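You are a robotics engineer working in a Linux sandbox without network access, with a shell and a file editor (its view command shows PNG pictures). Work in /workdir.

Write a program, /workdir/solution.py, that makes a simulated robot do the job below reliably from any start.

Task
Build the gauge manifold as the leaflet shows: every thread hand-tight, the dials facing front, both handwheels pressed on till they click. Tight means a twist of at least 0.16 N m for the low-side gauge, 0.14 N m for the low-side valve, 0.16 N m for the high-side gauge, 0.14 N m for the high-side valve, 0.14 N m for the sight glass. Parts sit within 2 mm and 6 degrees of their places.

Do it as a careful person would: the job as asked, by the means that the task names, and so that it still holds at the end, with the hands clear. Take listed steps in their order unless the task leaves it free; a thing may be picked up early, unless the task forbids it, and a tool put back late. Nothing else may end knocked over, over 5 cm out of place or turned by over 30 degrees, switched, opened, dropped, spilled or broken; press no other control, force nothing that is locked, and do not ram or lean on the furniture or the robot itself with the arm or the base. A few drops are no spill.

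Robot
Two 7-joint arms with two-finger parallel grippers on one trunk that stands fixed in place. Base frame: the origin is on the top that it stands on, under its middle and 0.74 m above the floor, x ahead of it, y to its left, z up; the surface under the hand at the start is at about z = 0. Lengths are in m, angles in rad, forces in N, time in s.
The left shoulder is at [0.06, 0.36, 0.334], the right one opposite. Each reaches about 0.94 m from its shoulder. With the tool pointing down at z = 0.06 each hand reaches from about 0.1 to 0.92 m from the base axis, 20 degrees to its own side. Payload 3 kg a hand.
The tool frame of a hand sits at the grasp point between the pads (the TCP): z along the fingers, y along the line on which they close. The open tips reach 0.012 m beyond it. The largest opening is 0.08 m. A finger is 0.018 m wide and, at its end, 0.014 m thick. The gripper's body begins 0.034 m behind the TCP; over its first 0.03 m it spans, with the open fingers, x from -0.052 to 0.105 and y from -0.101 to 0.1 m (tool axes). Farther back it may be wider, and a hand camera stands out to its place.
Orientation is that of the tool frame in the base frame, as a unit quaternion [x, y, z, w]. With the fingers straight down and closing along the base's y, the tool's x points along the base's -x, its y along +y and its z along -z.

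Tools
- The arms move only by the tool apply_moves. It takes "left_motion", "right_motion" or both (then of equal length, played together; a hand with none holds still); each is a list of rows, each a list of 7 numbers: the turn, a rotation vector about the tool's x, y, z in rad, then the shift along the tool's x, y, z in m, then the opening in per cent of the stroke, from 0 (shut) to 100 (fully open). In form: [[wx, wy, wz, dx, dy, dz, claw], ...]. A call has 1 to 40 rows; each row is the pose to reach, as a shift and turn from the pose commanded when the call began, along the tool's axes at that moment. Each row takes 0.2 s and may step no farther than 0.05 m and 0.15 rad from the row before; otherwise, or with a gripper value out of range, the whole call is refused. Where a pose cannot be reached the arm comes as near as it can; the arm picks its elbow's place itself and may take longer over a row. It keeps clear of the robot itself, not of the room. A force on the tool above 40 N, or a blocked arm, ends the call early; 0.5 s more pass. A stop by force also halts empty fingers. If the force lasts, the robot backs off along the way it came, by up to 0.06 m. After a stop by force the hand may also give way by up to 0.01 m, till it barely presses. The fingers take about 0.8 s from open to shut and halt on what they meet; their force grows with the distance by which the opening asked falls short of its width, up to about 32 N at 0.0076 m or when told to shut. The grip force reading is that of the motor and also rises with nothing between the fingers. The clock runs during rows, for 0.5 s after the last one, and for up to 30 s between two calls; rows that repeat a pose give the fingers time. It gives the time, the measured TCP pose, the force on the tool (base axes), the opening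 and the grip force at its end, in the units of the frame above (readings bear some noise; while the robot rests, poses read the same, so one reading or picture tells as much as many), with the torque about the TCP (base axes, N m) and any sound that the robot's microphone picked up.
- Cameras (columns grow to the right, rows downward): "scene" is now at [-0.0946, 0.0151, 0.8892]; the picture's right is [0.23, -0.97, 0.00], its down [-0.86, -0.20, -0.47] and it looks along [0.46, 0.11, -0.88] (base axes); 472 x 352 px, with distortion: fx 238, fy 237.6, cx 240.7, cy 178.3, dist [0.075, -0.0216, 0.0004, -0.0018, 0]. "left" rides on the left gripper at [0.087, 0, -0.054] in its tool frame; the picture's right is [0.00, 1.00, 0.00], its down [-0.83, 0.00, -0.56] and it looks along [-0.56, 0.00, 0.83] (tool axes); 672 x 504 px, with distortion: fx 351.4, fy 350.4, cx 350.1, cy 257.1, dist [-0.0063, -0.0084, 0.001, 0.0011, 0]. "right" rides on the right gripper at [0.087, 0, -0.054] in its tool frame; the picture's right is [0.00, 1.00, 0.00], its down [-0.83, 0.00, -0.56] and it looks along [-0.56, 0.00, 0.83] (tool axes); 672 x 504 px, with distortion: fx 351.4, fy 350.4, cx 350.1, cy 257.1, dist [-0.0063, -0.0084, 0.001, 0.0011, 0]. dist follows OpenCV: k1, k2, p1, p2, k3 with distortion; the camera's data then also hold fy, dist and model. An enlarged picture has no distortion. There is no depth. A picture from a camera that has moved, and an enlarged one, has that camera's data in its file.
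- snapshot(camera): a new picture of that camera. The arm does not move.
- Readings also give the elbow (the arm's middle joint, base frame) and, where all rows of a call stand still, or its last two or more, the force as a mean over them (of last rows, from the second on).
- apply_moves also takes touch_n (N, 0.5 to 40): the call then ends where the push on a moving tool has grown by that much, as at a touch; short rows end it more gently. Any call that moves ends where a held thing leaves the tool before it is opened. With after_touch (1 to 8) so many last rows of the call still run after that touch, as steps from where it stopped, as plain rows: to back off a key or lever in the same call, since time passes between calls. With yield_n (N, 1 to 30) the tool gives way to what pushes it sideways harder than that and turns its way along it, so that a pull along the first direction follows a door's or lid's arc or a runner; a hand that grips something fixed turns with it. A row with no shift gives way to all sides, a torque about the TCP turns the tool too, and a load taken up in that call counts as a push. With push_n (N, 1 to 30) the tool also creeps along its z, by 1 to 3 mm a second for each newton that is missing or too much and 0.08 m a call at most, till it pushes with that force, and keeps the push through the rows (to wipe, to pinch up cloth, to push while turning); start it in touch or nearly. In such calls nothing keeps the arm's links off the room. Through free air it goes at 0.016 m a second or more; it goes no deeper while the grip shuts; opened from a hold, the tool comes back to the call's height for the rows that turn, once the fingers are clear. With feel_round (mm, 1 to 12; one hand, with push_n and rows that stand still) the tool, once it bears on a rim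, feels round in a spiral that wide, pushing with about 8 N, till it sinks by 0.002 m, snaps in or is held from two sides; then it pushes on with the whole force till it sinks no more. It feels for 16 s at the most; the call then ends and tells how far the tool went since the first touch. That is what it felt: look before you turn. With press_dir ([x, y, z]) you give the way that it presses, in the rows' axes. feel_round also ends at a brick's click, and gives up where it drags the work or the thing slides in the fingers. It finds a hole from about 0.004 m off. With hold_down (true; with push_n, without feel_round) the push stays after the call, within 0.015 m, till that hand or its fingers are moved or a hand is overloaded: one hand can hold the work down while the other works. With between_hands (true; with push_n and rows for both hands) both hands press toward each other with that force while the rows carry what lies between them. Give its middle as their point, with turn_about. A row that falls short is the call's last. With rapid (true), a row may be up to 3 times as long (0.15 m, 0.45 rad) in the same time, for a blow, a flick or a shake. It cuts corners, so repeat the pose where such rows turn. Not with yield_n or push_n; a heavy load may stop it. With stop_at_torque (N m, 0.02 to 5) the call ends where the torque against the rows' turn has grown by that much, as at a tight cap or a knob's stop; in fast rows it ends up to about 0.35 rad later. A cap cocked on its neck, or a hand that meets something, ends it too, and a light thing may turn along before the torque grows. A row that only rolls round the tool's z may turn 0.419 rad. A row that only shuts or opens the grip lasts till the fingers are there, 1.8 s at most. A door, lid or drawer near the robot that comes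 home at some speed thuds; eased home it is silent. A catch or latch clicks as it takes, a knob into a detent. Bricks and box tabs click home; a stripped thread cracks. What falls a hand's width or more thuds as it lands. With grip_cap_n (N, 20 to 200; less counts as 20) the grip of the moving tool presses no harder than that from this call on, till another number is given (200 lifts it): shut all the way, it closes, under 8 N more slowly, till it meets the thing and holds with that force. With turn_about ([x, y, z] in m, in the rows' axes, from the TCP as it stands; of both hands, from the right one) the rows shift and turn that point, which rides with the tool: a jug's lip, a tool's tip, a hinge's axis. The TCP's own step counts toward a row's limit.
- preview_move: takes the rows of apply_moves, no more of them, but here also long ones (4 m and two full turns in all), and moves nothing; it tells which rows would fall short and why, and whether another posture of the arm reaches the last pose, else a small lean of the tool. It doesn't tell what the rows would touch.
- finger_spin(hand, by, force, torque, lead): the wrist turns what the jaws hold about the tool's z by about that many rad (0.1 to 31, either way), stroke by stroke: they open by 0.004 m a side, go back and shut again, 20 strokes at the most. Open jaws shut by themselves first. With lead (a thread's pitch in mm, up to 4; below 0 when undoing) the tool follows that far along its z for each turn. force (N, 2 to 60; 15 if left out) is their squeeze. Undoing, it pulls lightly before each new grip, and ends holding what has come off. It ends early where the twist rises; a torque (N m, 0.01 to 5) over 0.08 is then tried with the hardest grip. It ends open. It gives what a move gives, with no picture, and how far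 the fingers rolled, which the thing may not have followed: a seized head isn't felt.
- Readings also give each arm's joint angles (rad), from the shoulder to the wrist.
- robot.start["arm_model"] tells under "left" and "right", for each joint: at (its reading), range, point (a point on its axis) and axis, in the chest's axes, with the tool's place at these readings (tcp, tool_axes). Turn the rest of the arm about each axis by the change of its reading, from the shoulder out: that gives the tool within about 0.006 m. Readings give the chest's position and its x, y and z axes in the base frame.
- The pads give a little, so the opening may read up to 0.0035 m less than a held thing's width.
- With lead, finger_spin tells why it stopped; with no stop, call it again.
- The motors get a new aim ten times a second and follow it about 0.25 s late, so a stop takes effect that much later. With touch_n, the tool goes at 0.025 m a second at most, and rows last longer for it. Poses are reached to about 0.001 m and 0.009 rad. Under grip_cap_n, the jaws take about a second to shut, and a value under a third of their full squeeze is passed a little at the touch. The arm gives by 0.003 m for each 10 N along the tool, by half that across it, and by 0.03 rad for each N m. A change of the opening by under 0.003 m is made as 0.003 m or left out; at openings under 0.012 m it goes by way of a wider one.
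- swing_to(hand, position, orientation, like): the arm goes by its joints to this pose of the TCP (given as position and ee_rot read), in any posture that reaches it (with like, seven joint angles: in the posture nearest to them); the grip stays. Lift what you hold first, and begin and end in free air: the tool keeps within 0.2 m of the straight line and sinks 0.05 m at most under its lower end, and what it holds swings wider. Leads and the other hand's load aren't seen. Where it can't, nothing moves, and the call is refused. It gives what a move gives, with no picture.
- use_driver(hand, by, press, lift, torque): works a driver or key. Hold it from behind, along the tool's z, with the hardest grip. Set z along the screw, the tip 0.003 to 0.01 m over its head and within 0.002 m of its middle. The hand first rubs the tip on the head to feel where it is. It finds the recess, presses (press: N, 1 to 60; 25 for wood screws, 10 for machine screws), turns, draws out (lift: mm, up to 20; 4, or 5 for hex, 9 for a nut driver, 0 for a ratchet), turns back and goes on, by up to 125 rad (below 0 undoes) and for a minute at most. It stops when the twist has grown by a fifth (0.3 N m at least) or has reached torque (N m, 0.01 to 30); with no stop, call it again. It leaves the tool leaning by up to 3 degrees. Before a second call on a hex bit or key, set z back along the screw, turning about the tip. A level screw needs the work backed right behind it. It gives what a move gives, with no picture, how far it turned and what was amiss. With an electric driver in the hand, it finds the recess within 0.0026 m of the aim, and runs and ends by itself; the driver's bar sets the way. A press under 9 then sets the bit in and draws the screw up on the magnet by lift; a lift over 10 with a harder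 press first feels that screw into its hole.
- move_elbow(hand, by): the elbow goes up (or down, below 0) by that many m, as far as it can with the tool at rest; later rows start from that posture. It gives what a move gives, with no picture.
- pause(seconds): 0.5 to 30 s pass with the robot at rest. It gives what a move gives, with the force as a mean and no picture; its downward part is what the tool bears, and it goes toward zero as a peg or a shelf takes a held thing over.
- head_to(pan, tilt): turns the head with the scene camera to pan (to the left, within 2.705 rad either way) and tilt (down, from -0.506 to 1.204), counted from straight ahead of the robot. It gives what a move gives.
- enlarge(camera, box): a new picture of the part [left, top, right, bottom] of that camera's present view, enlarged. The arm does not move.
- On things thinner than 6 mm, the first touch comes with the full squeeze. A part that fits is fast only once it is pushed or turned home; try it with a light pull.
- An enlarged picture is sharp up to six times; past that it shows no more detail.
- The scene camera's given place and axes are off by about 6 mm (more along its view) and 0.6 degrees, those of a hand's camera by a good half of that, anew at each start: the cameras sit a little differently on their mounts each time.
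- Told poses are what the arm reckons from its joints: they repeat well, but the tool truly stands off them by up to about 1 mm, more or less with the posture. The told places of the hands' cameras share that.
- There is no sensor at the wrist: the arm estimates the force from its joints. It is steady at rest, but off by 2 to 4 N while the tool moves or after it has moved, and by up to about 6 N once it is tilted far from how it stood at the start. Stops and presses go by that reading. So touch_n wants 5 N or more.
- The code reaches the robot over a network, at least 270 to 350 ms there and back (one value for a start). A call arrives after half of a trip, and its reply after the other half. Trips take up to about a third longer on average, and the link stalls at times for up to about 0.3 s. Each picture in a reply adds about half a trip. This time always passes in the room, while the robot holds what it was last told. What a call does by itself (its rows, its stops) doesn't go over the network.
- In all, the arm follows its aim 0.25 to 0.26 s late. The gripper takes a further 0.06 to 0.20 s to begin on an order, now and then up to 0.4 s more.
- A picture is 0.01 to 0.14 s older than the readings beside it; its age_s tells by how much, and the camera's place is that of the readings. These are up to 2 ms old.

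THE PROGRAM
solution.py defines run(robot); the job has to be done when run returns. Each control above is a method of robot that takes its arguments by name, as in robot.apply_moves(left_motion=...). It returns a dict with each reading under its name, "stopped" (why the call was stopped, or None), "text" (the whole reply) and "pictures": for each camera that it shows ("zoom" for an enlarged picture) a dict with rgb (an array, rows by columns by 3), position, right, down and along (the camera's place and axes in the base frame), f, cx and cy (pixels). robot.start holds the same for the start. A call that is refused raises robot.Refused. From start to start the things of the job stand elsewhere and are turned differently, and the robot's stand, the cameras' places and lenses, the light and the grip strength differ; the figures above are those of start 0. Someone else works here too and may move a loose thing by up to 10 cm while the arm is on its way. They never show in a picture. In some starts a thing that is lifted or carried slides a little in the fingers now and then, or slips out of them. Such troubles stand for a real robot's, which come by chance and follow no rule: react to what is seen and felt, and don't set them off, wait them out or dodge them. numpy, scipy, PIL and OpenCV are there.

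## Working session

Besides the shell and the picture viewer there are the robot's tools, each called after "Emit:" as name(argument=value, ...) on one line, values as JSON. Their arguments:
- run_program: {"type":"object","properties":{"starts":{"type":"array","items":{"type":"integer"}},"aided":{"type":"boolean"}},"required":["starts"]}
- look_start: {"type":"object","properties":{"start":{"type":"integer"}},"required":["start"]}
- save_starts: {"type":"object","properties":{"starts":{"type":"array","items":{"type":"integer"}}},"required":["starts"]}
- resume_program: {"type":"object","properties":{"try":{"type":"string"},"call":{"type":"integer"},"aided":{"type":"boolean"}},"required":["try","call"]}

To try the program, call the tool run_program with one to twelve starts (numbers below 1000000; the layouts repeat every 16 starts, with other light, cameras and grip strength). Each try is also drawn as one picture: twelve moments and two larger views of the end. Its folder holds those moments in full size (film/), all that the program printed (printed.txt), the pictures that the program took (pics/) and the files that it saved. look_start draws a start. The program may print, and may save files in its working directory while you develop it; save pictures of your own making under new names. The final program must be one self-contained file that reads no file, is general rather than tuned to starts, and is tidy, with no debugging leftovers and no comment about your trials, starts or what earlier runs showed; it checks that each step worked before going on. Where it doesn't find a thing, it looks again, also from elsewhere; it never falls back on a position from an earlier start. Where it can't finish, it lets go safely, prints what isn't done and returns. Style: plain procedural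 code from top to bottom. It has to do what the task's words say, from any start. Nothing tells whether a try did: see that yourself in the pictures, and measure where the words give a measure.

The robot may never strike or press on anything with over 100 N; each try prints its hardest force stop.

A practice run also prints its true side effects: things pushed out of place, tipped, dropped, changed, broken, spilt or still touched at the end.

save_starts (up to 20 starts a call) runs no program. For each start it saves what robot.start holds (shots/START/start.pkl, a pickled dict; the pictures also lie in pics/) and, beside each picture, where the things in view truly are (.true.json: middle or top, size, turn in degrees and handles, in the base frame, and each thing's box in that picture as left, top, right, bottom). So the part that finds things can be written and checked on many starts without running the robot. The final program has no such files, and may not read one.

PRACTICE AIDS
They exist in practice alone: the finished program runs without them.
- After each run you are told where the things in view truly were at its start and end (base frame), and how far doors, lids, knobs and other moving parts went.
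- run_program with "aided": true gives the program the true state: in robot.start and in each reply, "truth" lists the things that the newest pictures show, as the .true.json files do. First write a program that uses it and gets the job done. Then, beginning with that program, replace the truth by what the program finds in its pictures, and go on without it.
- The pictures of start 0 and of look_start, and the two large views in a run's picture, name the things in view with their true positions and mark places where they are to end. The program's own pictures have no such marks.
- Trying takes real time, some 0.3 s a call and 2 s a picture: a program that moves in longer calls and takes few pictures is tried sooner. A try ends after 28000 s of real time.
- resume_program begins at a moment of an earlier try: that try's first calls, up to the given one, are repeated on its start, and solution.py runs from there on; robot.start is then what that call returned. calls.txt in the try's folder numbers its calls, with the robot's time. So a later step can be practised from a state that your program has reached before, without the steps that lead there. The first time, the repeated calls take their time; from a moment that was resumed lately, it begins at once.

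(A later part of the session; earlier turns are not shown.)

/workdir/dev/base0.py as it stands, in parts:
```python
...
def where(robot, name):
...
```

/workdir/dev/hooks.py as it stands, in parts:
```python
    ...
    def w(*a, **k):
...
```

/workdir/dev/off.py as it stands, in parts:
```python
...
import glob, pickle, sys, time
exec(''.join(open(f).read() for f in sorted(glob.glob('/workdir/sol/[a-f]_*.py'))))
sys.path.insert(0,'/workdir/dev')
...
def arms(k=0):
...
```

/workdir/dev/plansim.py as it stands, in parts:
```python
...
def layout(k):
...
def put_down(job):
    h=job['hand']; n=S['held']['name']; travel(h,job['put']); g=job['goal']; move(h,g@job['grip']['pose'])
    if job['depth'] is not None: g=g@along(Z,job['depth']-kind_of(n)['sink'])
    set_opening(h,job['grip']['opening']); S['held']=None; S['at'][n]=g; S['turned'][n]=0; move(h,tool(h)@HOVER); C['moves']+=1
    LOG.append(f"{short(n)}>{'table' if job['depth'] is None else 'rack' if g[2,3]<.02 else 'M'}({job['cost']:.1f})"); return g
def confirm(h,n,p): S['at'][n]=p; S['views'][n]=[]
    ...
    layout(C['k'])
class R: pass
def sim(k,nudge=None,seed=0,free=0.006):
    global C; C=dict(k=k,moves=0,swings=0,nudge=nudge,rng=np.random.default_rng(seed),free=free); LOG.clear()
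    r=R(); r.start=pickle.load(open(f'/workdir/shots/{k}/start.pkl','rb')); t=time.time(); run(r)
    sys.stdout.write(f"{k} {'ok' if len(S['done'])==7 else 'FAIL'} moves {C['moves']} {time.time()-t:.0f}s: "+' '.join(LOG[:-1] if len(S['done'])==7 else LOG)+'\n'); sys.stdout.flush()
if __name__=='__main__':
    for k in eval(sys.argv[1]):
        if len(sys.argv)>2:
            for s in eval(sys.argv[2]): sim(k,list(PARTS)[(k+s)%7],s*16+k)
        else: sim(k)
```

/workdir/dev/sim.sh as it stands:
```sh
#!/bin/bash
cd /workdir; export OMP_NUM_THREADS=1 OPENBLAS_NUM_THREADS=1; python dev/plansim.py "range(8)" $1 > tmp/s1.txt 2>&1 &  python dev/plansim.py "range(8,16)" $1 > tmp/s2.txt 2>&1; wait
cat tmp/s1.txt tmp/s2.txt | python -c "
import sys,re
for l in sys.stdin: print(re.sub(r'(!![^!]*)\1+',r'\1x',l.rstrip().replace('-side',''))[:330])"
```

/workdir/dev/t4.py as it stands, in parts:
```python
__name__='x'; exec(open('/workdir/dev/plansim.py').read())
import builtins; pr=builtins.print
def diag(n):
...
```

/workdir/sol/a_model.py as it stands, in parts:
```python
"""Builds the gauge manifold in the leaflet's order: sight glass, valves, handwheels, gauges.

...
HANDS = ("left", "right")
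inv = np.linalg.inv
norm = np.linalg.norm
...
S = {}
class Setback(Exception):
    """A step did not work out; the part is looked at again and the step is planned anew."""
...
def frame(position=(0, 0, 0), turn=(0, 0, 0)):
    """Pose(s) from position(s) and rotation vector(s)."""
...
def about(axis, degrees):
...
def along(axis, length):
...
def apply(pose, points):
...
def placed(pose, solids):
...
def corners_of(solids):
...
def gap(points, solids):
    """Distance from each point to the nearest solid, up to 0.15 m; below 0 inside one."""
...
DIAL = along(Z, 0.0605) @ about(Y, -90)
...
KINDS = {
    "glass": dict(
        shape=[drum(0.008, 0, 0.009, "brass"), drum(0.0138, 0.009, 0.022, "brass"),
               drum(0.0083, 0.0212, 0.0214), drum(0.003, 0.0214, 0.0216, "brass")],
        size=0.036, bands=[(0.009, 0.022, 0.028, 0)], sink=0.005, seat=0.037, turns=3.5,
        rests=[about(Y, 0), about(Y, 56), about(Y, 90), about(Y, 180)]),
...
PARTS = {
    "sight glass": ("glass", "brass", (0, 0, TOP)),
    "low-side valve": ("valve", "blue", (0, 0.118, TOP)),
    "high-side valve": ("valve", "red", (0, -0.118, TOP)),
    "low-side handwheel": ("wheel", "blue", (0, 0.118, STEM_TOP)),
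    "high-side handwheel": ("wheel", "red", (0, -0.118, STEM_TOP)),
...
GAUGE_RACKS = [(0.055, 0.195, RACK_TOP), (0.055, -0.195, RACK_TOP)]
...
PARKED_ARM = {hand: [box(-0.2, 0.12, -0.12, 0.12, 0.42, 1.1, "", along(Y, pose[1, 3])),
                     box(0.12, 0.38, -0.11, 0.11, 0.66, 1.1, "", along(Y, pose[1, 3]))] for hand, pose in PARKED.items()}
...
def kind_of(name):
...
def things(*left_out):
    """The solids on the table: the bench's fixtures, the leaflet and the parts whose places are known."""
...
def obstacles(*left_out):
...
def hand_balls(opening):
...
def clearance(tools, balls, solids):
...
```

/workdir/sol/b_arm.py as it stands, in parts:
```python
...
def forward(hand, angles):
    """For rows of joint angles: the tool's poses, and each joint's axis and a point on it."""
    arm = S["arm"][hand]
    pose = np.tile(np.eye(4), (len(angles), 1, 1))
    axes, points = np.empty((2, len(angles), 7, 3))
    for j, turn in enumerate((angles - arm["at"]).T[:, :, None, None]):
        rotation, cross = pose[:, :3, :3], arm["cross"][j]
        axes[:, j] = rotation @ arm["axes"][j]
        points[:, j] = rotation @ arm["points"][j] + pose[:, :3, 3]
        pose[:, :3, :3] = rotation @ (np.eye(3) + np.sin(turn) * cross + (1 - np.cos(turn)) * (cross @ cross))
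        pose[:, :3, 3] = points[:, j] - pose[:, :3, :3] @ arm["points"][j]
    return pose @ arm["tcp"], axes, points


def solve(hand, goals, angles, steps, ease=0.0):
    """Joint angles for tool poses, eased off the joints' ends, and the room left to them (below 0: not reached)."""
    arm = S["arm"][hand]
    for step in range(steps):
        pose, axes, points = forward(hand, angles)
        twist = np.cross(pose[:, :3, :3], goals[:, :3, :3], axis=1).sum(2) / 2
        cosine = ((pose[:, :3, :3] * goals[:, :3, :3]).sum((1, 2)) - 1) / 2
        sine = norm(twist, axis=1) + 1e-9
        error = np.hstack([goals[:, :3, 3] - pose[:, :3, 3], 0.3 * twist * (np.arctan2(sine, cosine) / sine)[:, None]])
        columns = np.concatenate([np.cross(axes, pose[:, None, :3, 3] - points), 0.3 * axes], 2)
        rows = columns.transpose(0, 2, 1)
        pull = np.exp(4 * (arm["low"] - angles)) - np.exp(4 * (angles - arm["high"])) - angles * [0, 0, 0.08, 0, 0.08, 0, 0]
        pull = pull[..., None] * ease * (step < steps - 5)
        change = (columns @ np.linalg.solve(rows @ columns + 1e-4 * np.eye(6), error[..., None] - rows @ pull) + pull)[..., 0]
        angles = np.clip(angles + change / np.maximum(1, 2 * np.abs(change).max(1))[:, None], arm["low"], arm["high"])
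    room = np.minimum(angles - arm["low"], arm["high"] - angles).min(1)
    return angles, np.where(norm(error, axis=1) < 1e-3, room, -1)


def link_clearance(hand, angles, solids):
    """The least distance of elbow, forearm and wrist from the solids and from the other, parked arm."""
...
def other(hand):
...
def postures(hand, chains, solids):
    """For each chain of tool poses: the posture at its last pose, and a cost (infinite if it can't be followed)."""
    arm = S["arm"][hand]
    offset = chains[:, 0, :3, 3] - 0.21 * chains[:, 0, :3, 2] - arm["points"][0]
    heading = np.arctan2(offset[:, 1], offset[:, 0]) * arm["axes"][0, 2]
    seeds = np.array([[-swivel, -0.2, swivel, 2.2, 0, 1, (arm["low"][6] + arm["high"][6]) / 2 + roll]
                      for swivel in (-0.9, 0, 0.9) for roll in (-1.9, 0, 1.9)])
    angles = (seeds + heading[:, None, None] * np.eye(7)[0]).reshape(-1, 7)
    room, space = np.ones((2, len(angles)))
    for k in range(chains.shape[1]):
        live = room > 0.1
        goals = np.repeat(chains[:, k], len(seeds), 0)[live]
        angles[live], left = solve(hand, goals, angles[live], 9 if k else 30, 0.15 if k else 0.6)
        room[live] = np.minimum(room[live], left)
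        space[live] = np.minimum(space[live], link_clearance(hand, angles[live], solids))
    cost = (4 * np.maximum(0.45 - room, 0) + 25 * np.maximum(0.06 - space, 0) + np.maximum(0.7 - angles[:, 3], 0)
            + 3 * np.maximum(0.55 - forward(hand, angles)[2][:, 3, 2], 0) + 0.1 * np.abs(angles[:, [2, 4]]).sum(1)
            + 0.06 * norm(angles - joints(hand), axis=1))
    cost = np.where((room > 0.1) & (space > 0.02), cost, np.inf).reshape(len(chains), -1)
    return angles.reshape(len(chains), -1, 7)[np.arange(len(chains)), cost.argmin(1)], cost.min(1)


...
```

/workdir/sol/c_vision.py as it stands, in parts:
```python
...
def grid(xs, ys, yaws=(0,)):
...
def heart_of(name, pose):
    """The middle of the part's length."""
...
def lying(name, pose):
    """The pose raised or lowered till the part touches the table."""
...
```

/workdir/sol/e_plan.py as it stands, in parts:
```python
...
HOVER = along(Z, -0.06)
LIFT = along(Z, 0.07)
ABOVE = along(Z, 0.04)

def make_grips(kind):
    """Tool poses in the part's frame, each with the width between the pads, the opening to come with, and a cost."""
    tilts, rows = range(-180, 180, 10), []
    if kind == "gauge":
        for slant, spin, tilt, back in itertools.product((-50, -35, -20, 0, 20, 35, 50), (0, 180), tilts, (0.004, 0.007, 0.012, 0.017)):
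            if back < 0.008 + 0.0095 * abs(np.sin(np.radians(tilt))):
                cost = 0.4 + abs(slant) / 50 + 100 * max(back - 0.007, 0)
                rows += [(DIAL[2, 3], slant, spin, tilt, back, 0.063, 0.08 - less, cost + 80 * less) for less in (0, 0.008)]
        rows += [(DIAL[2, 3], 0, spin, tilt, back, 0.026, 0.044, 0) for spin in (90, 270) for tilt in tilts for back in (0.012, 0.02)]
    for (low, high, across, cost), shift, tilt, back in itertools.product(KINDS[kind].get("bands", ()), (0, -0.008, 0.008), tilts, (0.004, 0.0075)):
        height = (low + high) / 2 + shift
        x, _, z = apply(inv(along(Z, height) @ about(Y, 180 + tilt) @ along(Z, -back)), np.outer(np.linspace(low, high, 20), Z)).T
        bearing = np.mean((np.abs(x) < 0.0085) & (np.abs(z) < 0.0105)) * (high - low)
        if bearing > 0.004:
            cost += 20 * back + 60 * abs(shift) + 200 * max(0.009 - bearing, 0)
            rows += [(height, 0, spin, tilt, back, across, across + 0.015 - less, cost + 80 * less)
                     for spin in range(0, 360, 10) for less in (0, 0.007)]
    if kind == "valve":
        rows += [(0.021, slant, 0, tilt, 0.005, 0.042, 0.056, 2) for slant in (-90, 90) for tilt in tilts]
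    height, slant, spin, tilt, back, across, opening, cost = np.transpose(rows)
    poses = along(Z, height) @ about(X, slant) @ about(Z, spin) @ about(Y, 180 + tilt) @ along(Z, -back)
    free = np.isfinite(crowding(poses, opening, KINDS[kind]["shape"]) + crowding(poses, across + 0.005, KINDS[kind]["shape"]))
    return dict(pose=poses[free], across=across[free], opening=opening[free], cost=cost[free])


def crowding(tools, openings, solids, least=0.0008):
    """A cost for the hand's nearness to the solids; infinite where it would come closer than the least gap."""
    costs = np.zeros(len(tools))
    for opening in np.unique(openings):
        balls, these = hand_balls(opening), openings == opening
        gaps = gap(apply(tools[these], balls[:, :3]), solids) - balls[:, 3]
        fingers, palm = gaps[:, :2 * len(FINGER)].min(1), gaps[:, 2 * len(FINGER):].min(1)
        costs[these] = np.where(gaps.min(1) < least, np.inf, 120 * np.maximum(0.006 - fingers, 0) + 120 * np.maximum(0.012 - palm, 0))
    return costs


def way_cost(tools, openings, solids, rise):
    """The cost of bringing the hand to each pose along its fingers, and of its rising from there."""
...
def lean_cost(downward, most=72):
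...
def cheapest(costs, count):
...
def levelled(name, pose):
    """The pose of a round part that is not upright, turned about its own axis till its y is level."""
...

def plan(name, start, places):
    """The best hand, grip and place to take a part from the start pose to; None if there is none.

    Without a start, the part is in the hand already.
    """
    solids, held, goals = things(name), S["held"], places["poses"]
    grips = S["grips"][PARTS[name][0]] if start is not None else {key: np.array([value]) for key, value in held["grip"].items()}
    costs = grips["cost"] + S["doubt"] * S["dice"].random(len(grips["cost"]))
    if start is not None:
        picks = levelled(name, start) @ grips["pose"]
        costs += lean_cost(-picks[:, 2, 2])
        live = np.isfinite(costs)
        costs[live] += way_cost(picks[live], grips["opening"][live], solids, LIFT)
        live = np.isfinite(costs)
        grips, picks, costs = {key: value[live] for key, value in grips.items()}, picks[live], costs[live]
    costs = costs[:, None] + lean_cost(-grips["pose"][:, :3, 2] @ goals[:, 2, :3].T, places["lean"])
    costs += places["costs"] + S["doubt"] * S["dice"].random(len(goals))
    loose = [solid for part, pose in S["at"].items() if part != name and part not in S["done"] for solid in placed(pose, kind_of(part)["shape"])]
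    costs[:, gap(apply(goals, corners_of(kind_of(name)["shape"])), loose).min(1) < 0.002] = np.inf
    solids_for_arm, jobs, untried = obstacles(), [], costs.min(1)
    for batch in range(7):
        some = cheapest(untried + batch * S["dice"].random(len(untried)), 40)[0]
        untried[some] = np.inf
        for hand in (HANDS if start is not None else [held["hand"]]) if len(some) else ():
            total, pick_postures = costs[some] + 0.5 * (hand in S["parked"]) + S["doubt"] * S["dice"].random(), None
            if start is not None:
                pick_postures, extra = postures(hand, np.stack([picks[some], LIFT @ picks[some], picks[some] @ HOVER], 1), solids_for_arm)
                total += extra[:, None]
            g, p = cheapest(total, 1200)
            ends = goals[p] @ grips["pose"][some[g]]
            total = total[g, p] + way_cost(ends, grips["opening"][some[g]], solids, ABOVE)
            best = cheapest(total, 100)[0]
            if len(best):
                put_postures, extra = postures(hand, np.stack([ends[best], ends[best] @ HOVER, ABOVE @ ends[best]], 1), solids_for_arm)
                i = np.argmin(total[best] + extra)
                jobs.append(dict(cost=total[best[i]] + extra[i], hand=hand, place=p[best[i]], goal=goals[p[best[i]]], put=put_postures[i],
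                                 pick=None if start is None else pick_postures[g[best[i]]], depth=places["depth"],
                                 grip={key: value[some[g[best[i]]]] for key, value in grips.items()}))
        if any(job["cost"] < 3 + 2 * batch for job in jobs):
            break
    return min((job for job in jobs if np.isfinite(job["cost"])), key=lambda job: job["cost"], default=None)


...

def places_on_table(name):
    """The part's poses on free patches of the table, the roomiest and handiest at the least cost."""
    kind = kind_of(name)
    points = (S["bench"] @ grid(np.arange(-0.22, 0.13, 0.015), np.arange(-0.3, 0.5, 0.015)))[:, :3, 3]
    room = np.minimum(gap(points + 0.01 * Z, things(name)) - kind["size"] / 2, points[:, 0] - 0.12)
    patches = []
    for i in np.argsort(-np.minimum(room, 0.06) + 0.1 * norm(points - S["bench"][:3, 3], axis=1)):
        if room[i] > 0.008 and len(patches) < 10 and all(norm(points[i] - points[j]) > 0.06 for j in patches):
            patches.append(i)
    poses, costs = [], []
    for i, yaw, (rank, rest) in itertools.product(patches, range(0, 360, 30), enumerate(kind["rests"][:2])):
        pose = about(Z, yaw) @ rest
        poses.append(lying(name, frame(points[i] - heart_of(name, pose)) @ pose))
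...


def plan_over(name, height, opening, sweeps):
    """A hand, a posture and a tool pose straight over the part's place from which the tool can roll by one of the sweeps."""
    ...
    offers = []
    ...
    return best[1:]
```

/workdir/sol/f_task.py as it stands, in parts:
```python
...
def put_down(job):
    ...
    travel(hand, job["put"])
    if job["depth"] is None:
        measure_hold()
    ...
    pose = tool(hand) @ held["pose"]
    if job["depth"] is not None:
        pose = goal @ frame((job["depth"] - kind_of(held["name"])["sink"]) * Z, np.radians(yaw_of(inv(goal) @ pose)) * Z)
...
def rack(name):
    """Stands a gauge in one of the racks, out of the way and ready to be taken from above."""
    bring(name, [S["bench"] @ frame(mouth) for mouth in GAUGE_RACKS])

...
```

```bash
cd /workdir && cat > dev/t7.py <<'EOF'
sys_argv=__import__('sys').argv; del sys_argv[1:]
exec(open('/workdir/dev/t4.py').read())
arms(11); layout(11); S['done']=set(); n='low-side valve'; diag(n)
g=S['grips']['valve']; st=levelled(n,S['at'][n]); picks=st@g['pose']; ok=np.isfinite(lean_cost(-picks[:,2,2])); w=np.full(len(ok),np.inf); w[ok]=way_cost(picks[ok],g['opening'][ok],things(n),LIFT)+g['cost'][ok]
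live=np.argsort(w)[:np.isfinite(w).sum()]; live=np.r_[live[:60],[i for i in live if g['across'][i]>.04]]
rng=np.random.default_rng(0)
for h in HANDS:
    arm=S['arm'][h]; pr(h,arm['low'],arm['high']); res=[]
    for i in live:
        q0=rng.uniform(arm['low'],arm['high'],(150,7)); q,room=solve(h,np.repeat(picks[i][None],150,0),q0,40,0.3); sp=link_clearance(h,q,obstacles()); good=(room>.1)
        if good.any():
            j=np.argmax(np.where(good,sp,-1)); res.append((sp[j],room[j],g['across'][i],picks[i][:3,2].round(2),q[j].round(2),forward(h,q[j][None])[2][0,3].round(2)))
    for r in sorted(res,key=lambda r:-r[0])[:8]: pr('  ',*r)
arms(3); layout(3); n='sight glass'; S['at']={n:S['at'][n]}; diag(n)
g=S['grips']['glass']; picks=S['at'][n]@g['pose']; ok=np.where(np.isfinite(lean_cost(-picks[:,2,2])))[0]
c=np.array([clearance(picks[i],hand_balls(g['opening'][i]),obstacles(n)) for i in ok])
for i in ok[np.argsort(-c)[:6]]:
    b=hand_balls(g['opening'][i]); gs=gap(apply(picks[i],b[:,:3]),obstacles(n))-b[:,3]; pr(picks[i][:3,2].round(2),picks[i][:3,0].round(2),[(b[j].round(3),round(float(gs[j]),4)) for j in np.argsort(gs)[:3]])
EOF
python dev/t7.py
```

```text
   low-side valve rel [-0.19   0.007  0.011] abs [0.065 0.127 0.011] axis [ 0.05 -1.    0.  ]: free at pick 203 way 113 best gap 0.0328 left 0 right 11
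left [-2.8623 -1.7279 -2.8623  0.1047 -2.8623 -0.576  -3.6477] [2.8623 1.7279 2.8623 3.0369 2.8623 3.1241 2.0769]
   0.06972910434007645 0.22044129134290813 0.042 [-0.34 -0.02 -0.94] [ 0.79  0.49  0.09  2.82 -1.8  -0.24 -0.44] [0.21 0.2  0.57]
   0.06928214395046234 0.3140694316593895 0.042 [-0.34 -0.02 -0.94] [ 0.68  0.52  0.23  2.72 -2.17 -0.2  -3.17] [0.23 0.2  0.57]
   0.06470035123825074 0.1933336792078148 0.042 [-0.5  -0.03 -0.87] [ 0.1   0.93  1.09  2.66  2.14 -0.38 -1.02] [0.33 0.26 0.49]
   0.06259446561336518 0.16882346758378874 0.024 [-0.17 -0.01 -0.98] [ 0.51  0.42  0.45  2.87 -1.9   0.03  1.31] [0.21 0.23 0.59]
   0.06251960963010789 0.1395309722859639 0.024 [-0.17 -0.01 -0.98] [-2.6  -0.42 -2.72  2.86 -1.91  0.02 -1.81] [0.21 0.23 0.59]
   0.06251960217952729 0.1800502023143662 0.024 [-0.17 -0.01 -0.98] [ 0.57  0.41  0.4   2.86 -1.93  0.01 -1.79] [0.21 0.23 0.59]
   0.06037090682983398 0.15723065202232123 0.024 [-0.17 -0.01 -0.98] [-2.71 -0.43 -2.64  2.88 -1.87  0.06  1.27] [0.22 0.24 0.59]
   0.05953936994075775 0.16448486279775265 0.024 [-0.17 -0.01 -0.98] [ 0.5   0.42  0.45  2.87 -1.97  0.04 -1.77] [0.22 0.23 0.59]
right [-2.8623 -1.7279 -2.8623  0.1047 -2.8623 -0.576  -3.6477] [2.8623 1.7279 2.8623 3.0369 2.8623 3.1241 2.0769]
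   0.07052701675891876 0.7546235104221024 0.042 [-0.5  -0.03 -0.87] [1.05 0.57 0.39 2.28 0.63 0.53 0.77] [ 0.15 -0.14  0.56]
   0.06135268616676331 0.7000529791333152 0.042 [-0.34 -0.02 -0.94] [ 0.31  1.03  0.99  2.28 -1.    0.61 -1.17] [ 0.32 -0.2   0.46]
   0.05788155007362366 0.34482650788920366 0.024 [-0.17 -0.01 -0.98] [ 0.16  1.38  1.22  2.25 -1.5   1.06  0.7 ] [ 0.36 -0.23  0.36]
   0.05711159217357636 0.42730911834968954 0.024 [-0.17 -0.01 -0.98] [ 0.21  1.3   1.18  2.22 -1.43  0.98 -2.46] [ 0.35 -0.22  0.39]
   0.05663916438817978 0.40282556491971033 0.024 [-0.17 -0.01 -0.98] [ 0.16  1.33  1.19  2.27 -1.47  1.01 -2.44] [ 0.36 -0.24  0.38]
   0.05563977468013764 0.5123387365849126 0.024 [-0.17 -0.01 -0.98] [ 0.25  1.22  1.14  2.23 -1.37  0.9  -2.47] [ 0.34 -0.21  0.41]
   0.05409078407287598 0.6082086241035414 0.024 [-0.17 -0.01 -0.98] [ 0.25  1.12  1.09  2.28 -1.32  0.81 -2.48] [ 0.33 -0.21  0.44]
   0.05356560754776001 0.6021893723358342 0.024 [-0.17 -0.01 -0.98] [ 0.27  1.13  1.09  2.26 -1.31  0.82 -2.49] [ 0.33 -0.21  0.44]
   sight glass rel [ 0.135 -0.258  0.011] abs [ 0.49  -0.138  0.011] axis [0. 0. 1.]: free at pick 0 way 0 best gap 0.0007
[-0.01 -0.34 -0.94] [ 0.03  0.94 -0.34] [(array([ 0.016,  0.07 , -0.128,  0.032]), 0.0007), (array([ 0.   ,  0.076, -0.078,  0.032]), 0.0017), (array([-0.046, -0.011, -0.052,  0.009]), 0.008)]
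[-0.01 -0.34 -0.94] [ 0.03  0.94 -0.34] [(array([ 0.016,  0.07 , -0.128,  0.032]), 0.0007), (array([ 0.   ,  0.076, -0.078,  0.032]), 0.0017), (array([-0.046, -0.011, -0.052,  0.009]), 0.008)]
[-0.01 -0.34 -0.94] [ 0.03  0.94 -0.34] [(array([ 0.016,  0.07 , -0.128,  0.032]), -0.0016), (array([ 0.   ,  0.076, -0.078,  0.032]), -0.0), (array([-0.046, -0.011, -0.052,  0.009]), 0.0085)]
[-0.01 -0.34 -0.94] [ 0.03  0.94 -0.34] [(array([ 0.016,  0.07 , -0.128,  0.032]), -0.0016), (array([ 0.   ,  0.076, -0.078,  0.032]), -0.0), (array([-0.046, -0.011, -0.052,  0.009]), 0.0085)]
[-0.01 -0.34 -0.94] [ 0.03  0.94 -0.34] [(array([ 0.016,  0.07 , -0.128,  0.032]), -0.0032), (array([ 0.   ,  0.076, -0.078,  0.032]), 0.0009), (array([0.006, 0.021, 0.009, 0.003]), 0.0057)]
[-0.01 -0.34 -0.94] [ 0.03  0.94 -0.34] [(array([ 0.016,  0.07 , -0.128,  0.032]), -0.0032), (array([ 0.   ,  0.076, -0.078,  0.032]), 0.0009), (array([0.006, 0.024, 0.009, 0.003]), 0.0057)]
```

```bash
cd /workdir && cat > dev/ed.py <<'EOF'
def sub(f,old,new):
    s=open(f).read(); assert s.count(old)==1,(f,old,s.count(old)); open(f,'w').write(s.replace(old,new))
def between(f,a,b,new):
    s=open(f).read(); i=s.index(a); j=s.index(b,i); open(f,'w').write(s[:i]+new+s[j:])
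A,B,C,D,E,F=['/workdir/sol/'+n+'.py' for n in 'a_model b_arm c_vision d_look e_plan f_task'.split()]
EOF
python - <<'EOF'
exec(open('/workdir/dev/ed.py').read())
between(E,'def make_grips(','def crowding(','''def make_grips(kind):
    """Tool poses in the part's frame, each with the width between the pads, the opening to come with, and a cost.

    A rough grip does not hold the part square and serves only to move it about the table.
    """
    tilts, rows = range(-180, 180, 10), []
    if kind == "gauge":
        for slant, spin, tilt, back in itertools.product((-50, -35, -20, 0, 20, 35, 50), (0, 180), tilts, (0.004, 0.007, 0.012, 0.017)):
            if back < 0.008 + 0.0095 * abs(np.sin(np.radians(tilt))):
                cost = 0.4 + abs(slant) / 50 + 100 * max(back - 0.007, 0)
                rows += [(DIAL[2, 3], slant, spin, 0, tilt, back, 0.063, 0.08 - less, cost + 80 * less) for less in (0, 0.008)]
        rows += [(DIAL[2, 3], 0, spin, 0, tilt, back, 0.026, 0.044, 0) for spin in (90, 270) for tilt in tilts for back in (0.012, 0.02)]
    for (low, high, across, cost), shift, tilt, back in itertools.product(KINDS[kind].get("bands", ()), (0, -0.008, 0.008), tilts, (0.004, 0.0075)):
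        height, skews = (low + high) / 2 + shift, (0, -12, 12) if cost == shift == 0 else (0,)
        x, _, z = apply(inv(along(Z, height) @ about(Y, 180 + tilt) @ along(Z, -back)), np.outer(np.linspace(low, high, 20), Z)).T
        bearing = np.mean((np.abs(x) < 0.0085) & (np.abs(z) < 0.0105)) * (high - low)
        if bearing > 0.004:
            cost += 20 * back + 60 * abs(shift) + 200 * max(0.009 - bearing, 0)
            rows += [(height, 0, spin, skew, tilt, back, across, across + 0.015 - less, cost + 80 * less + abs(skew) / 10)
                     for spin in range(0, 360, 10) for skew in skews for less in (0, 0.007)]
    if kind == "valve":
        rows += [(0.021, 0, 0, skew, tilt, 0.005, 0.042, 0.056, 2) for skew in (-90, 90) for tilt in tilts]
    height, slant, spin, skew, tilt, back, across, opening, cost = np.transpose(rows)
    poses = along(Z, height) @ about(X, slant) @ about(Z, spin) @ about(X, skew) @ about(Y, 180 + tilt) @ along(Z, -back)
    free = np.isfinite(crowding(poses, opening, KINDS[kind]["shape"]) + crowding(poses, across + 0.007, KINDS[kind]["shape"]))
    return dict(pose=poses[free], across=across[free], opening=opening[free], cost=cost[free], rough=skew[free] != 0)


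''')
between(E,'def plan(name','def plan_over(','''def plan(name, start, places):
    """The best hand, grip and place to take a part from the start pose to; None if there is none.

    Without a start, the part is in the hand already.
    """
    solids, held, goals, dice = things(name), S["held"], places["pose"], S["dice"]
    grips = S["grips"][PARTS[name][0]] if start is not None else {key: np.array([value]) for key, value in held["grip"].items()}
    costs = grips["cost"] + S["doubt"] * dice.random(len(grips["cost"]))
    if start is not None:
        picks = levelled(name, start) @ grips["pose"]
        costs += lean_cost(-picks[:, 2, 2]) + np.where(grips["rough"] & places["depth"].all(), np.inf, 0)
        live = np.isfinite(costs)
        costs[live] += way_cost(picks[live], grips["opening"][live], solids, LIFT)
        live = np.isfinite(costs)
        grips, picks, costs = {key: value[live] for key, value in grips.items()}, picks[live], costs[live]
    costs = costs[:, None] + lean_cost(-grips["pose"][:, :3, 2] @ goals[:, 2, :3].T, places["lean"])
    costs += places["cost"] + S["doubt"] * dice.random(len(goals))
    loose = [solid for part, pose in S["at"].items() if part != name and part not in S["done"] for solid in placed(pose, kind_of(part)["shape"])]
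    costs[:, gap(apply(goals, corners_of(kind_of(name)["shape"])), loose).min(1) < 0.002] = np.inf
    solids_for_arm, jobs, untried = obstacles(), [], costs.min(1)
    for batch in range(7):
        some = cheapest(untried + batch * dice.random(len(untried)), 40)[0]
        untried[some] = np.inf
        for hand in (HANDS if start is not None else [held["hand"]]) if len(some) else ():
            reach = norm(goals[:, :2, 3] - S["arm"][hand]["points"][0, :2], axis=1)
            total = costs[some] + 10 * np.maximum(np.abs(reach - 0.5) - 0.15, 0) + 0.5 * (hand in S["parked"]) + S["doubt"] * dice.random()
            if start is not None:
                pick_postures, extra = postures(hand, np.stack([picks[some], LIFT @ picks[some], picks[some] @ HOVER], 1), solids_for_arm)
                total += extra[:, None]
            g, p = cheapest(total + 2 * dice.random(total.shape), 1200)
            ends = goals[p] @ grips["pose"][some[g]]
            total = total[g, p] + way_cost(ends, grips["opening"][some[g]], solids, ABOVE)
            best = cheapest(total + dice.random(len(total)), 100)[0]
            if len(best):
                put_postures, extra = postures(hand, np.stack([ends[best], ends[best] @ HOVER, ABOVE @ ends[best]], 1), solids_for_arm)
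                i = np.argmin(total[best] + extra)
                grip, place = g[best[i]], p[best[i]]
                jobs.append(dict(cost=total[best[i]] + extra[i], hand=hand, grip={key: value[some[grip]] for key, value in grips.items()},
                                 pick=None if start is None else pick_postures[grip], put=put_postures[i],
                                 goal=goals[place], depth=places["depth"][place]))
        if any(job["cost"] < 3 + 2 * batch for job in jobs):
            break
    return min((job for job in jobs if np.isfinite(job["cost"])), key=lambda job: job["cost"], default=None)


def places_in(name, mouths, yaws=range(0, 360, 15), lean=72):
    """The part's poses part way into these holes."""
    depth = min(kind_of(name)["sink"], 0.006)
    poses = np.array([mouth @ frame(-depth * Z, np.radians(yaw) * Z) for mouth in mouths for yaw in yaws])
    return dict(pose=poses, cost=np.zeros(len(poses)), depth=np.full(len(poses), depth), lean=np.full(len(poses), lean))


def racks():
    return [S["bench"] @ frame(mouth) for mouth in GAUGE_RACKS]


def spare_places(name):
    """The part's poses on free patches of the table, the roomiest and handiest at the least cost, and for a gauge in a rack."""
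    kind = kind_of(name)
    points = (S["bench"] @ grid(np.arange(-0.22, 0.13, 0.015), np.arange(-0.3, 0.5, 0.015)))[:, :3, 3]
    room = np.minimum(gap(points + 0.01 * Z, things(name)) - kind["size"] / 2, points[:, 0] - 0.12)
    patches = []
    for i in np.argsort(-np.minimum(room, 0.06) + 0.1 * norm(points - S["bench"][:3, 3], axis=1)):
        if room[i] > 0.008 and len(patches) < 16 and all(norm(points[i] - points[j]) > 0.075 for j in patches):
            patches.append(i)
    poses, costs = [], []
    for i, yaw, (rank, rest) in itertools.product(patches, range(0, 360, 30), enumerate(kind["rests"][:2])):
        pose = about(Z, yaw) @ rest
        poses.append(lying(name, frame(points[i] - heart_of(name, pose)) @ pose))
        costs.append(2 * rank + 20 * max(0.06 - room[i], 0))
    places = dict(pose=np.array(poses), cost=np.array(costs, float), depth=np.zeros(len(poses)), lean=np.full(len(poses), 72))
    if PARTS[name][0] == "gauge":
        in_racks = places_in(name, racks())
        places = {key: np.concatenate([places[key], in_racks[key]]) for key in places}
    if name in S["at"]:
        places["cost"][norm(places["pose"][:, :3, 3] - S["at"][name][:3, 3], axis=1) < 0.05] = np.inf
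    return places


''')
s=open(F).read()
s=s.replace('places_on_table','spare_places').replace('["poses"]','["pose"]').replace('["costs"]','["cost"]').replace('job["depth"] is None','not job["depth"]').replace('job["depth"] is not None','job["depth"]')
s=s.replace('[S["bench"] @ frame(mouth) for mouth in GAUGE_RACKS]','racks()')
open(F,'w').write(s)
# postures: seeds keep their swivel
sub(B,'def solve(hand, goals, angles, steps, ease=0.0):','def solve(hand, goals, angles, steps, ease=0.0):')
sub(B,'''    arm = S["arm"][hand]
    for step in range(steps):''','''    arm, swivel = S["arm"][hand], angles * np.eye(7)[2]
    for step in range(steps):''')
sub(B,' - angles * [0, 0, 0.08, 0, 0.08, 0, 0]',' + (swivel - angles) * [0, 0, 0.08, 0, 0.03, 0, 0]')
sub(B,'[[-swivel, -0.2, swivel, 2.2, 0, 1,','[[-0.8 * swivel, 0.3, swivel, 2.2, 0, 1,')
sub(B,'for swivel in (-0.9, 0, 0.9)','for swivel in (-1.1, 0, 1.1)')
s=open('/workdir/dev/plansim.py').read().replace("job['depth'] is not None","job['depth']").replace("job['depth'] is None","not job['depth']"); open('/workdir/dev/plansim.py','w').write(s)
EOF
dev/sim.sh
```

```text
Still running in the background as job /tmp/bash_jobs.1000/cd37a569a544 (pid 4607).
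```

```bash
cd /workdir; cat tmp/s1.txt tmp/s2.txt | cut -c1-400; kill -- -$(cat /tmp/bash_jobs.1000/cd37a569a544/pid)
```

```text
0 ok moves 12 35s: glass>M(2.8) Lvalve>table(2.2) Lvalve>M(8.7) Hvalve>M(3.0) !!low-side handwheel - no free way for the right arm Lwheel>table(1.5) Lwheel>M(0.7) Hwheel>M(0.9) Lgauge>rack(6.6) Lgauge>M(1.1) Hgauge>table(3.7) Hgauge>rack(3.5) Hgauge>M(1.0)
1 ok moves 10 21s: glass>M(0.9) Lvalve>M(5.2) Hvalve>table(1.1) Hvalve>M(3.3) sw60 Lwheel>M(1.1) Hwheel>M(1.2) Lgauge>table(1.0) Lgauge>rack(2.2) Lgauge>M(1.2) Hgauge>M(0.4)
2 ok moves 9 20s: glass>M(1.0) Lvalve>M(3.0) Hvalve>M(4.3) sw60 Lwheel>M(1.2) Hwheel>M(0.5) Lgauge>table(1.4) Lgauge>rack(4.5) Lgauge>M(1.2) Hgauge>M(0.4)
3 ok moves 11 26s: glass>table(3.2) glass>M(1.4) Lvalve>table(2.4) Lvalve>M(3.1) sw60 Hvalve>table(4.1) Hvalve>M(2.8) Lwheel>M(1.2) Hwheel>M(0.4) Lgauge>M(0.3) Hgauge>rack(4.4) Hgauge>M(1.1)
4 FAIL moves 2 28s: glass>M(1.3) Lvalve>table(1.2) !!low-side valve - no free way for the right arm !!low-side valve - no free way for the right arm !!low-side valve - no free way for the right arm !!low-side valve - no free way for the right arm !!low-side valve - no free way for the right arm !!low-side valve - no free way for the right arm !!low-side valve - no free way for the right arm !!low-
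5 ok moves 12 25s: glass>M(1.3) Lvalve>table(5.0) Lvalve>M(2.7) Hvalve>table(3.5) Hvalve>M(3.2) Lwheel>M(1.0) Hwheel>M(0.6) Lgauge>table(1.6) Lgauge>rack(3.0) Lgauge>M(0.9) Hgauge>rack(5.4) Hgauge>M(0.9)
6 ok moves 10 26s: glass>M(0.9) Lvalve>table(1.1) Lvalve>M(6.6) sw60 Hvalve>table(1.5) Hvalve>M(3.9) sw60 Lwheel>M(1.8) Hwheel>M(0.4) Lgauge>rack(1.9) Lgauge>M(1.6) Hgauge>M(0.3)
7 ok moves 10 24s: glass>M(0.9) Lvalve>M(3.1) Hvalve>table(1.5) Hvalve>M(4.4) sw60 Lwheel>M(1.0) Hwheel>M(1.3) Lgauge>table(3.2) Lgauge>rack(2.5) Lgauge>M(0.9) Hgauge>M(0.2)
8 FAIL moves 3 61s: glass>M(1.4) Lvalve>table(2.8) Lvalve>M(3.5) sw60 !!high-side valve - no grip was found for the low-side gauge !!high-side valve - no grip was found for the low-side gauge !!high-side valve - no grip was found for the low-side gauge !!high-side valve - no grip was found for the low-side gauge !!high-side valve - no grip was found for the low-side gauge !!high-side valve - no gr
9 FAIL moves 1 190s: glass>M(1.0) !!low-side valve - no grip was found for the low-side valve !!low-side valve - no grip was found for the low-side valve !!low-side valve - no grip was found for the low-side valve !!low-side valve - no grip was found for the low-side valve !!low-side valve - no grip was found for the low-side valve !!low-side valve - no grip was found for the low-side valve !!low-
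10 ok moves 12 26s: glass>M(1.0) Lvalve>table(5.3) Lvalve>M(4.4) Hvalve>table(2.6) Hvalve>M(6.0) sw120 Lwheel>M(1.3) Hwheel>M(1.3) Lgauge>table(1.8) Lgauge>rack(3.2) Lgauge>M(1.1) Hgauge>rack(0.9) Hgauge>M(0.1)
11 FAIL moves 1 262s: glass>M(0.9) !!low-side valve - no grip was found for the low-side valve !!low-side valve - no grip was found for the low-side valve !!low-side valve - no grip was found for the low-side valve !!low-side valve - no grip was found for the low-side valve NOVIEW low-side valve !!low-side valve - no grip was found for the low-side valve !!low-side valve - no grip was found for th
12 ok moves 10 23s: glass>M(1.3) Lvalve>M(3.1) Hvalve>M(2.8) Lwheel>M(0.4) Hwheel>M(1.1) Lgauge>table(1.1) Lgauge>rack(3.6) Lgauge>M(1.0) Hgauge>rack(4.2) Hgauge>M(1.2)
13 ok moves 11 25s: glass>M(1.3) Lvalve>table(1.2) Lvalve>M(4.1) sw60 Hvalve>table(2.2) Hvalve>M(4.9) Lwheel>M(1.2) Hwheel>M(1.3) Lgauge>M(0.8) Hgauge>table(2.7) Hgauge>rack(3.9) Hgauge>M(1.0)
14 ok moves 10 25s: glass>M(1.0) Lgauge>rack(0.6) Lvalve>M(3.3) Hvalve>M(6.0) sw60 Lwheel>M(1.1) Hwheel>M(1.2) Lgauge>M(0.7) Hgauge>table(3.2) Hgauge>rack(5.9) Hgauge>M(0.3)
```

```bash
cd /workdir && python - <<'EOF'
s=open('dev/plansim.py').read()
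s=s.replace("class R: pass","""class R: pass
_persist=persist
def persist(step,*names,tries=8): return _persist(step,*names,tries=min(tries,3))
_init=Setback.__init__
def _dump(self,*a):
    Exception.__init__(self,*a)
    if a[0]!='moved' and not C.get('dumped'):
        C['dumped']=1; f=sys._getframe(1)
        pickle.dump(({k:v for k,v in S.items() if k not in('robot','grips','lens')},{k:v for k,v in f.f_locals.items() if not callable(v)}),open(f"/workdir/tmp/fail{C['k']}_{C['seed']}.pkl",'wb'))
Setback.__init__=_dump
def load(k,seed=0):
    st,loc=pickle.load(open(f'/workdir/tmp/fail{k}_{seed}.pkl','rb')); S.update(st); S['grips']={k:make_grips(k) for k in KINDS}; return loc""").replace("C=dict(k=k,","C=dict(k=k,seed=seed,")
open('dev/plansim.py','w').write(s)
EOF
export OMP_NUM_THREADS=1 OPENBLAS_NUM_THREADS=1; (timeout 250 python dev/plansim.py "[0,4,8]" | cut -c1-300 & timeout 250 python dev/plansim.py "[9,11]" | cut -c1-300; wait)
cat > dev/t8.py <<'EOF'
import sys; ks=eval(sys.argv[1]); del sys.argv[1:]
exec(open('/workdir/dev/t4.py').read())
for k in ks:
    loc=load(*k) if isinstance(k,tuple) else load(k); pr('==',k,list(loc)[:6])
    if 'routes' in loc:
        h=loc['hand']; pr(h,loc['ends'],loc['end_gaps'],loc['end_poses'][:,:3,3],loc['end_poses'][:,:3,2])
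        for r in (loc['routes'][0],loc['routes'][3]):
            ang=np.vstack([np.linspace(a,b,7) for a,b in zip(r,r[1:])]); ps=forward(h,ang)[0]
            pr(np.c_[ps[:,:3,3],clearance(ps,loc['balls'],loc['solids']),clearance(ps,loc['balls'],PARKED_ARM[other(h)]),link_clearance(h,ang,loc['solids'])].round(3))
    else:
        n=loc['name']; diag(n); j=plan(n,S['at'][n],spare_places(n)); pr(j and (j['hand'],j['cost'],j['goal'][:3,3]))
EOF
python dev/t8.py "[0,4,8,9,11]"
```

```text
0 ok moves 12 33s: glass>M(2.8) Lvalve>table(2.2) Lvalve>M(8.7) Hvalve>M(3.0) !!low-side handwheel - no free way for the right arm Lwheel>table(1.5) Lwheel>M(0.7) Hwheel>M(0.9) Lgauge>rack(6.6) Lgauge>M(1.1) Hgauge>table(3.7) Hgauge>rack(3.5) Hgauge>M(1.0)
4 FAIL moves 2 19s: glass>M(1.3) Lvalve>table(1.2) !!low-side valve - no free way for the right arm !!low-side valve - no free way for the right arm !!low-side valve - no free way for the right arm !!Not done: low-side valve, high-side valve, low-side handwheel, high-side handwheel, low-side gauge, 
8 FAIL moves 3 32s: glass>M(1.4) Lvalve>table(2.8) Lvalve>M(3.5) sw60 !!high-side valve - no grip was found for the low-side gauge !!high-side valve - no grip was found for the low-side gauge !!high-side valve - no grip was found for the low-side gauge !!Not done: high-side valve, low-side handwheel
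9 FAIL moves 1 65s: glass>M(1.0) !!low-side valve - no grip was found for the low-side valve !!low-side valve - no grip was found for the low-side valve !!low-side valve - no grip was found for the low-side valve !!Not done: low-side valve, high-side valve, low-side handwheel, high-side handwheel, l
11 FAIL moves 1 83s: glass>M(0.9) !!low-side valve - no grip was found for the low-side valve !!low-side valve - no grip was found for the low-side valve !!low-side valve - no grip was found for the low-side valve !!Not done: low-side valve, high-side valve, low-side handwheel, high-side handwheel, 
== 0 ['hand', 'goal', 'balls', 'solids', 'whim', 'arm']
right [[ 0.9828  0.5324  0.4146  2.117   0.2899  0.5174  1.4047]
 [ 1.0231  0.4591  0.2018  2.169  -0.2702  0.1802 -3.0041]] [0.0151 0.0339] [[0.1314 0.2182 0.0849]
 [0.2543 0.2355 0.126 ]] [[-0.3253  0.1057 -0.9397]
 [ 0.0885  0.3304 -0.9397]]
[[ 0.131  0.218  0.085  0.015  0.098  0.034]
 [ 0.157  0.221  0.088 -0.007  0.098  0.043]
 [ 0.181  0.225  0.093  0.005  0.098  0.052]
 [ 0.203  0.228  0.099  0.021  0.098  0.061]
 [ 0.222  0.231  0.107  0.014  0.098  0.07 ]
 [ 0.24   0.233  0.116  0.017  0.098  0.078]
 [ 0.254  0.236  0.126  0.034  0.098  0.08 ]]
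[[ 0.131  0.218  0.085  0.015  0.098  0.034]
 [ 0.132  0.219  0.101  0.007  0.098  0.033]
 [ 0.133  0.22   0.117  0.005  0.098  0.033]
 [ 0.133  0.22   0.133 -0.006  0.096  0.033]
 [ 0.133  0.22   0.148 -0.013  0.084  0.033]
 [ 0.132  0.219  0.164 -0.012  0.073  0.033]
 [ 0.131  0.218  0.18  -0.011  0.063  0.033]
 [ 0.131  0.218  0.18  -0.011  0.063  0.033]
 [ 0.158  0.221  0.176 -0.024  0.071  0.043]
 [ 0.182  0.224  0.175 -0.003  0.077  0.053]
 [ 0.205  0.227  0.174  0.042  0.087  0.062]
 [ 0.224  0.23   0.176  0.053  0.094  0.071]
 [ 0.241  0.233  0.177  0.021  0.095  0.079]
 [ 0.254  0.236  0.18   0.031  0.098  0.08 ]
 [ 0.254  0.236  0.18   0.031  0.098  0.08 ]
 [ 0.254  0.236  0.171  0.031  0.098  0.08 ]
 [ 0.254  0.236  0.162  0.031  0.098  0.08 ]
 [ 0.254  0.236  0.153  0.032  0.098  0.08 ]
 [ 0.254  0.236  0.144  0.035  0.098  0.08 ]
 [ 0.254  0.236  0.135  0.037  0.098  0.08 ]
 [ 0.254  0.236  0.126  0.034  0.098  0.08 ]]
== 4 ['hand', 'goal', 'balls', 'solids', 'whim', 'arm']
right [[ 1.1766  0.6178  0.0744  1.9497 -0.1898  0.4102  0.3543]
 [ 0.7983  1.1005  0.686   1.1853 -0.5332  1.3977 -2.7164]] [0.0258 0.0333] [[0.2624 0.2568 0.0775]
 [0.2798 0.287  0.0744]] [[ 0.0868  0.1504 -0.9848]
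 [-0.171  -0.2962 -0.9397]]
[[0.262 0.257 0.077 0.026 0.098 0.063]
 [0.248 0.27  0.062 0.028 0.098 0.041]
 [0.238 0.281 0.054 0.024 0.098 0.02 ]
 [0.236 0.289 0.052 0.028 0.098 0.005]
 [0.241 0.293 0.056 0.028 0.098 0.   ]
 [0.256 0.293 0.064 0.03  0.098 0.009]
 [0.28  0.287 0.074 0.043 0.098 0.033]]
[[ 0.262  0.257  0.077  0.026  0.098  0.063]
 [ 0.263  0.258  0.095  0.018  0.098  0.062]
 [ 0.263  0.259  0.112  0.015  0.098  0.062]
 [ 0.264  0.259  0.129  0.015  0.098  0.062]
 [ 0.263  0.259  0.146  0.012  0.098  0.062]
 [ 0.263  0.258  0.163  0.009  0.098  0.062]
 [ 0.262  0.257  0.18   0.009  0.09   0.062]
 [ 0.262  0.257  0.18   0.009  0.09   0.062]
 [ 0.25   0.272  0.168 -0.003  0.086  0.035]
 [ 0.242  0.284  0.161  0.007  0.088  0.014]
 [ 0.24   0.291  0.16   0.025  0.094 -0.001]
 [ 0.245  0.295  0.163  0.031  0.098 -0.004]
 [ 0.258  0.294  0.17   0.02   0.098  0.006]
 [ 0.28   0.287  0.18   0.026  0.098  0.031]
 [ 0.28   0.287  0.18   0.026  0.098  0.031]
 [ 0.281  0.288  0.162  0.027  0.098  0.032]
 [ 0.281  0.288  0.145  0.031  0.098  0.033]
 [ 0.282  0.289  0.127  0.034  0.098  0.033]
 [ 0.281  0.288  0.11   0.034  0.098  0.033]
 [ 0.281  0.288  0.092  0.037  0.098  0.033]
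 [ 0.28   0.287  0.074  0.043  0.098  0.033]]
== 8 ['name', 'places', 'chain', 'job', 'points', 'neighbour']
   low-side gauge rel [0.055 0.195 0.052] abs [0.41  0.315 0.052] axis [0. 0. 1.]: free at pick 617 way 513 best gap 0.0573 left 333 right 197
None
== 9 ['name', 'places', 'chain', 'job', 'points', 'neighbour']
   low-side valve rel [-0.007  0.253  0.011] abs [0.248 0.323 0.011] axis [-1.   -0.02  0.  ]: free at pick 132 way 48 best gap 0.0117 left 6 right 21
('right', np.float64(2.9572369322475747), array([ 0.3468, -0.0155,  0.011 ]))
== 11 ['name', 'places', 'chain', 'job', 'points', 'neighbour']
   low-side valve rel [-0.19   0.007  0.011] abs [0.065 0.127 0.011] axis [ 0.05 -1.    0.  ]: free at pick 285 way 163 best gap 0.0378 left 1 right 74
('right', np.float64(2.1254588515581747), array([0.3682, 0.1305, 0.011 ]))
```

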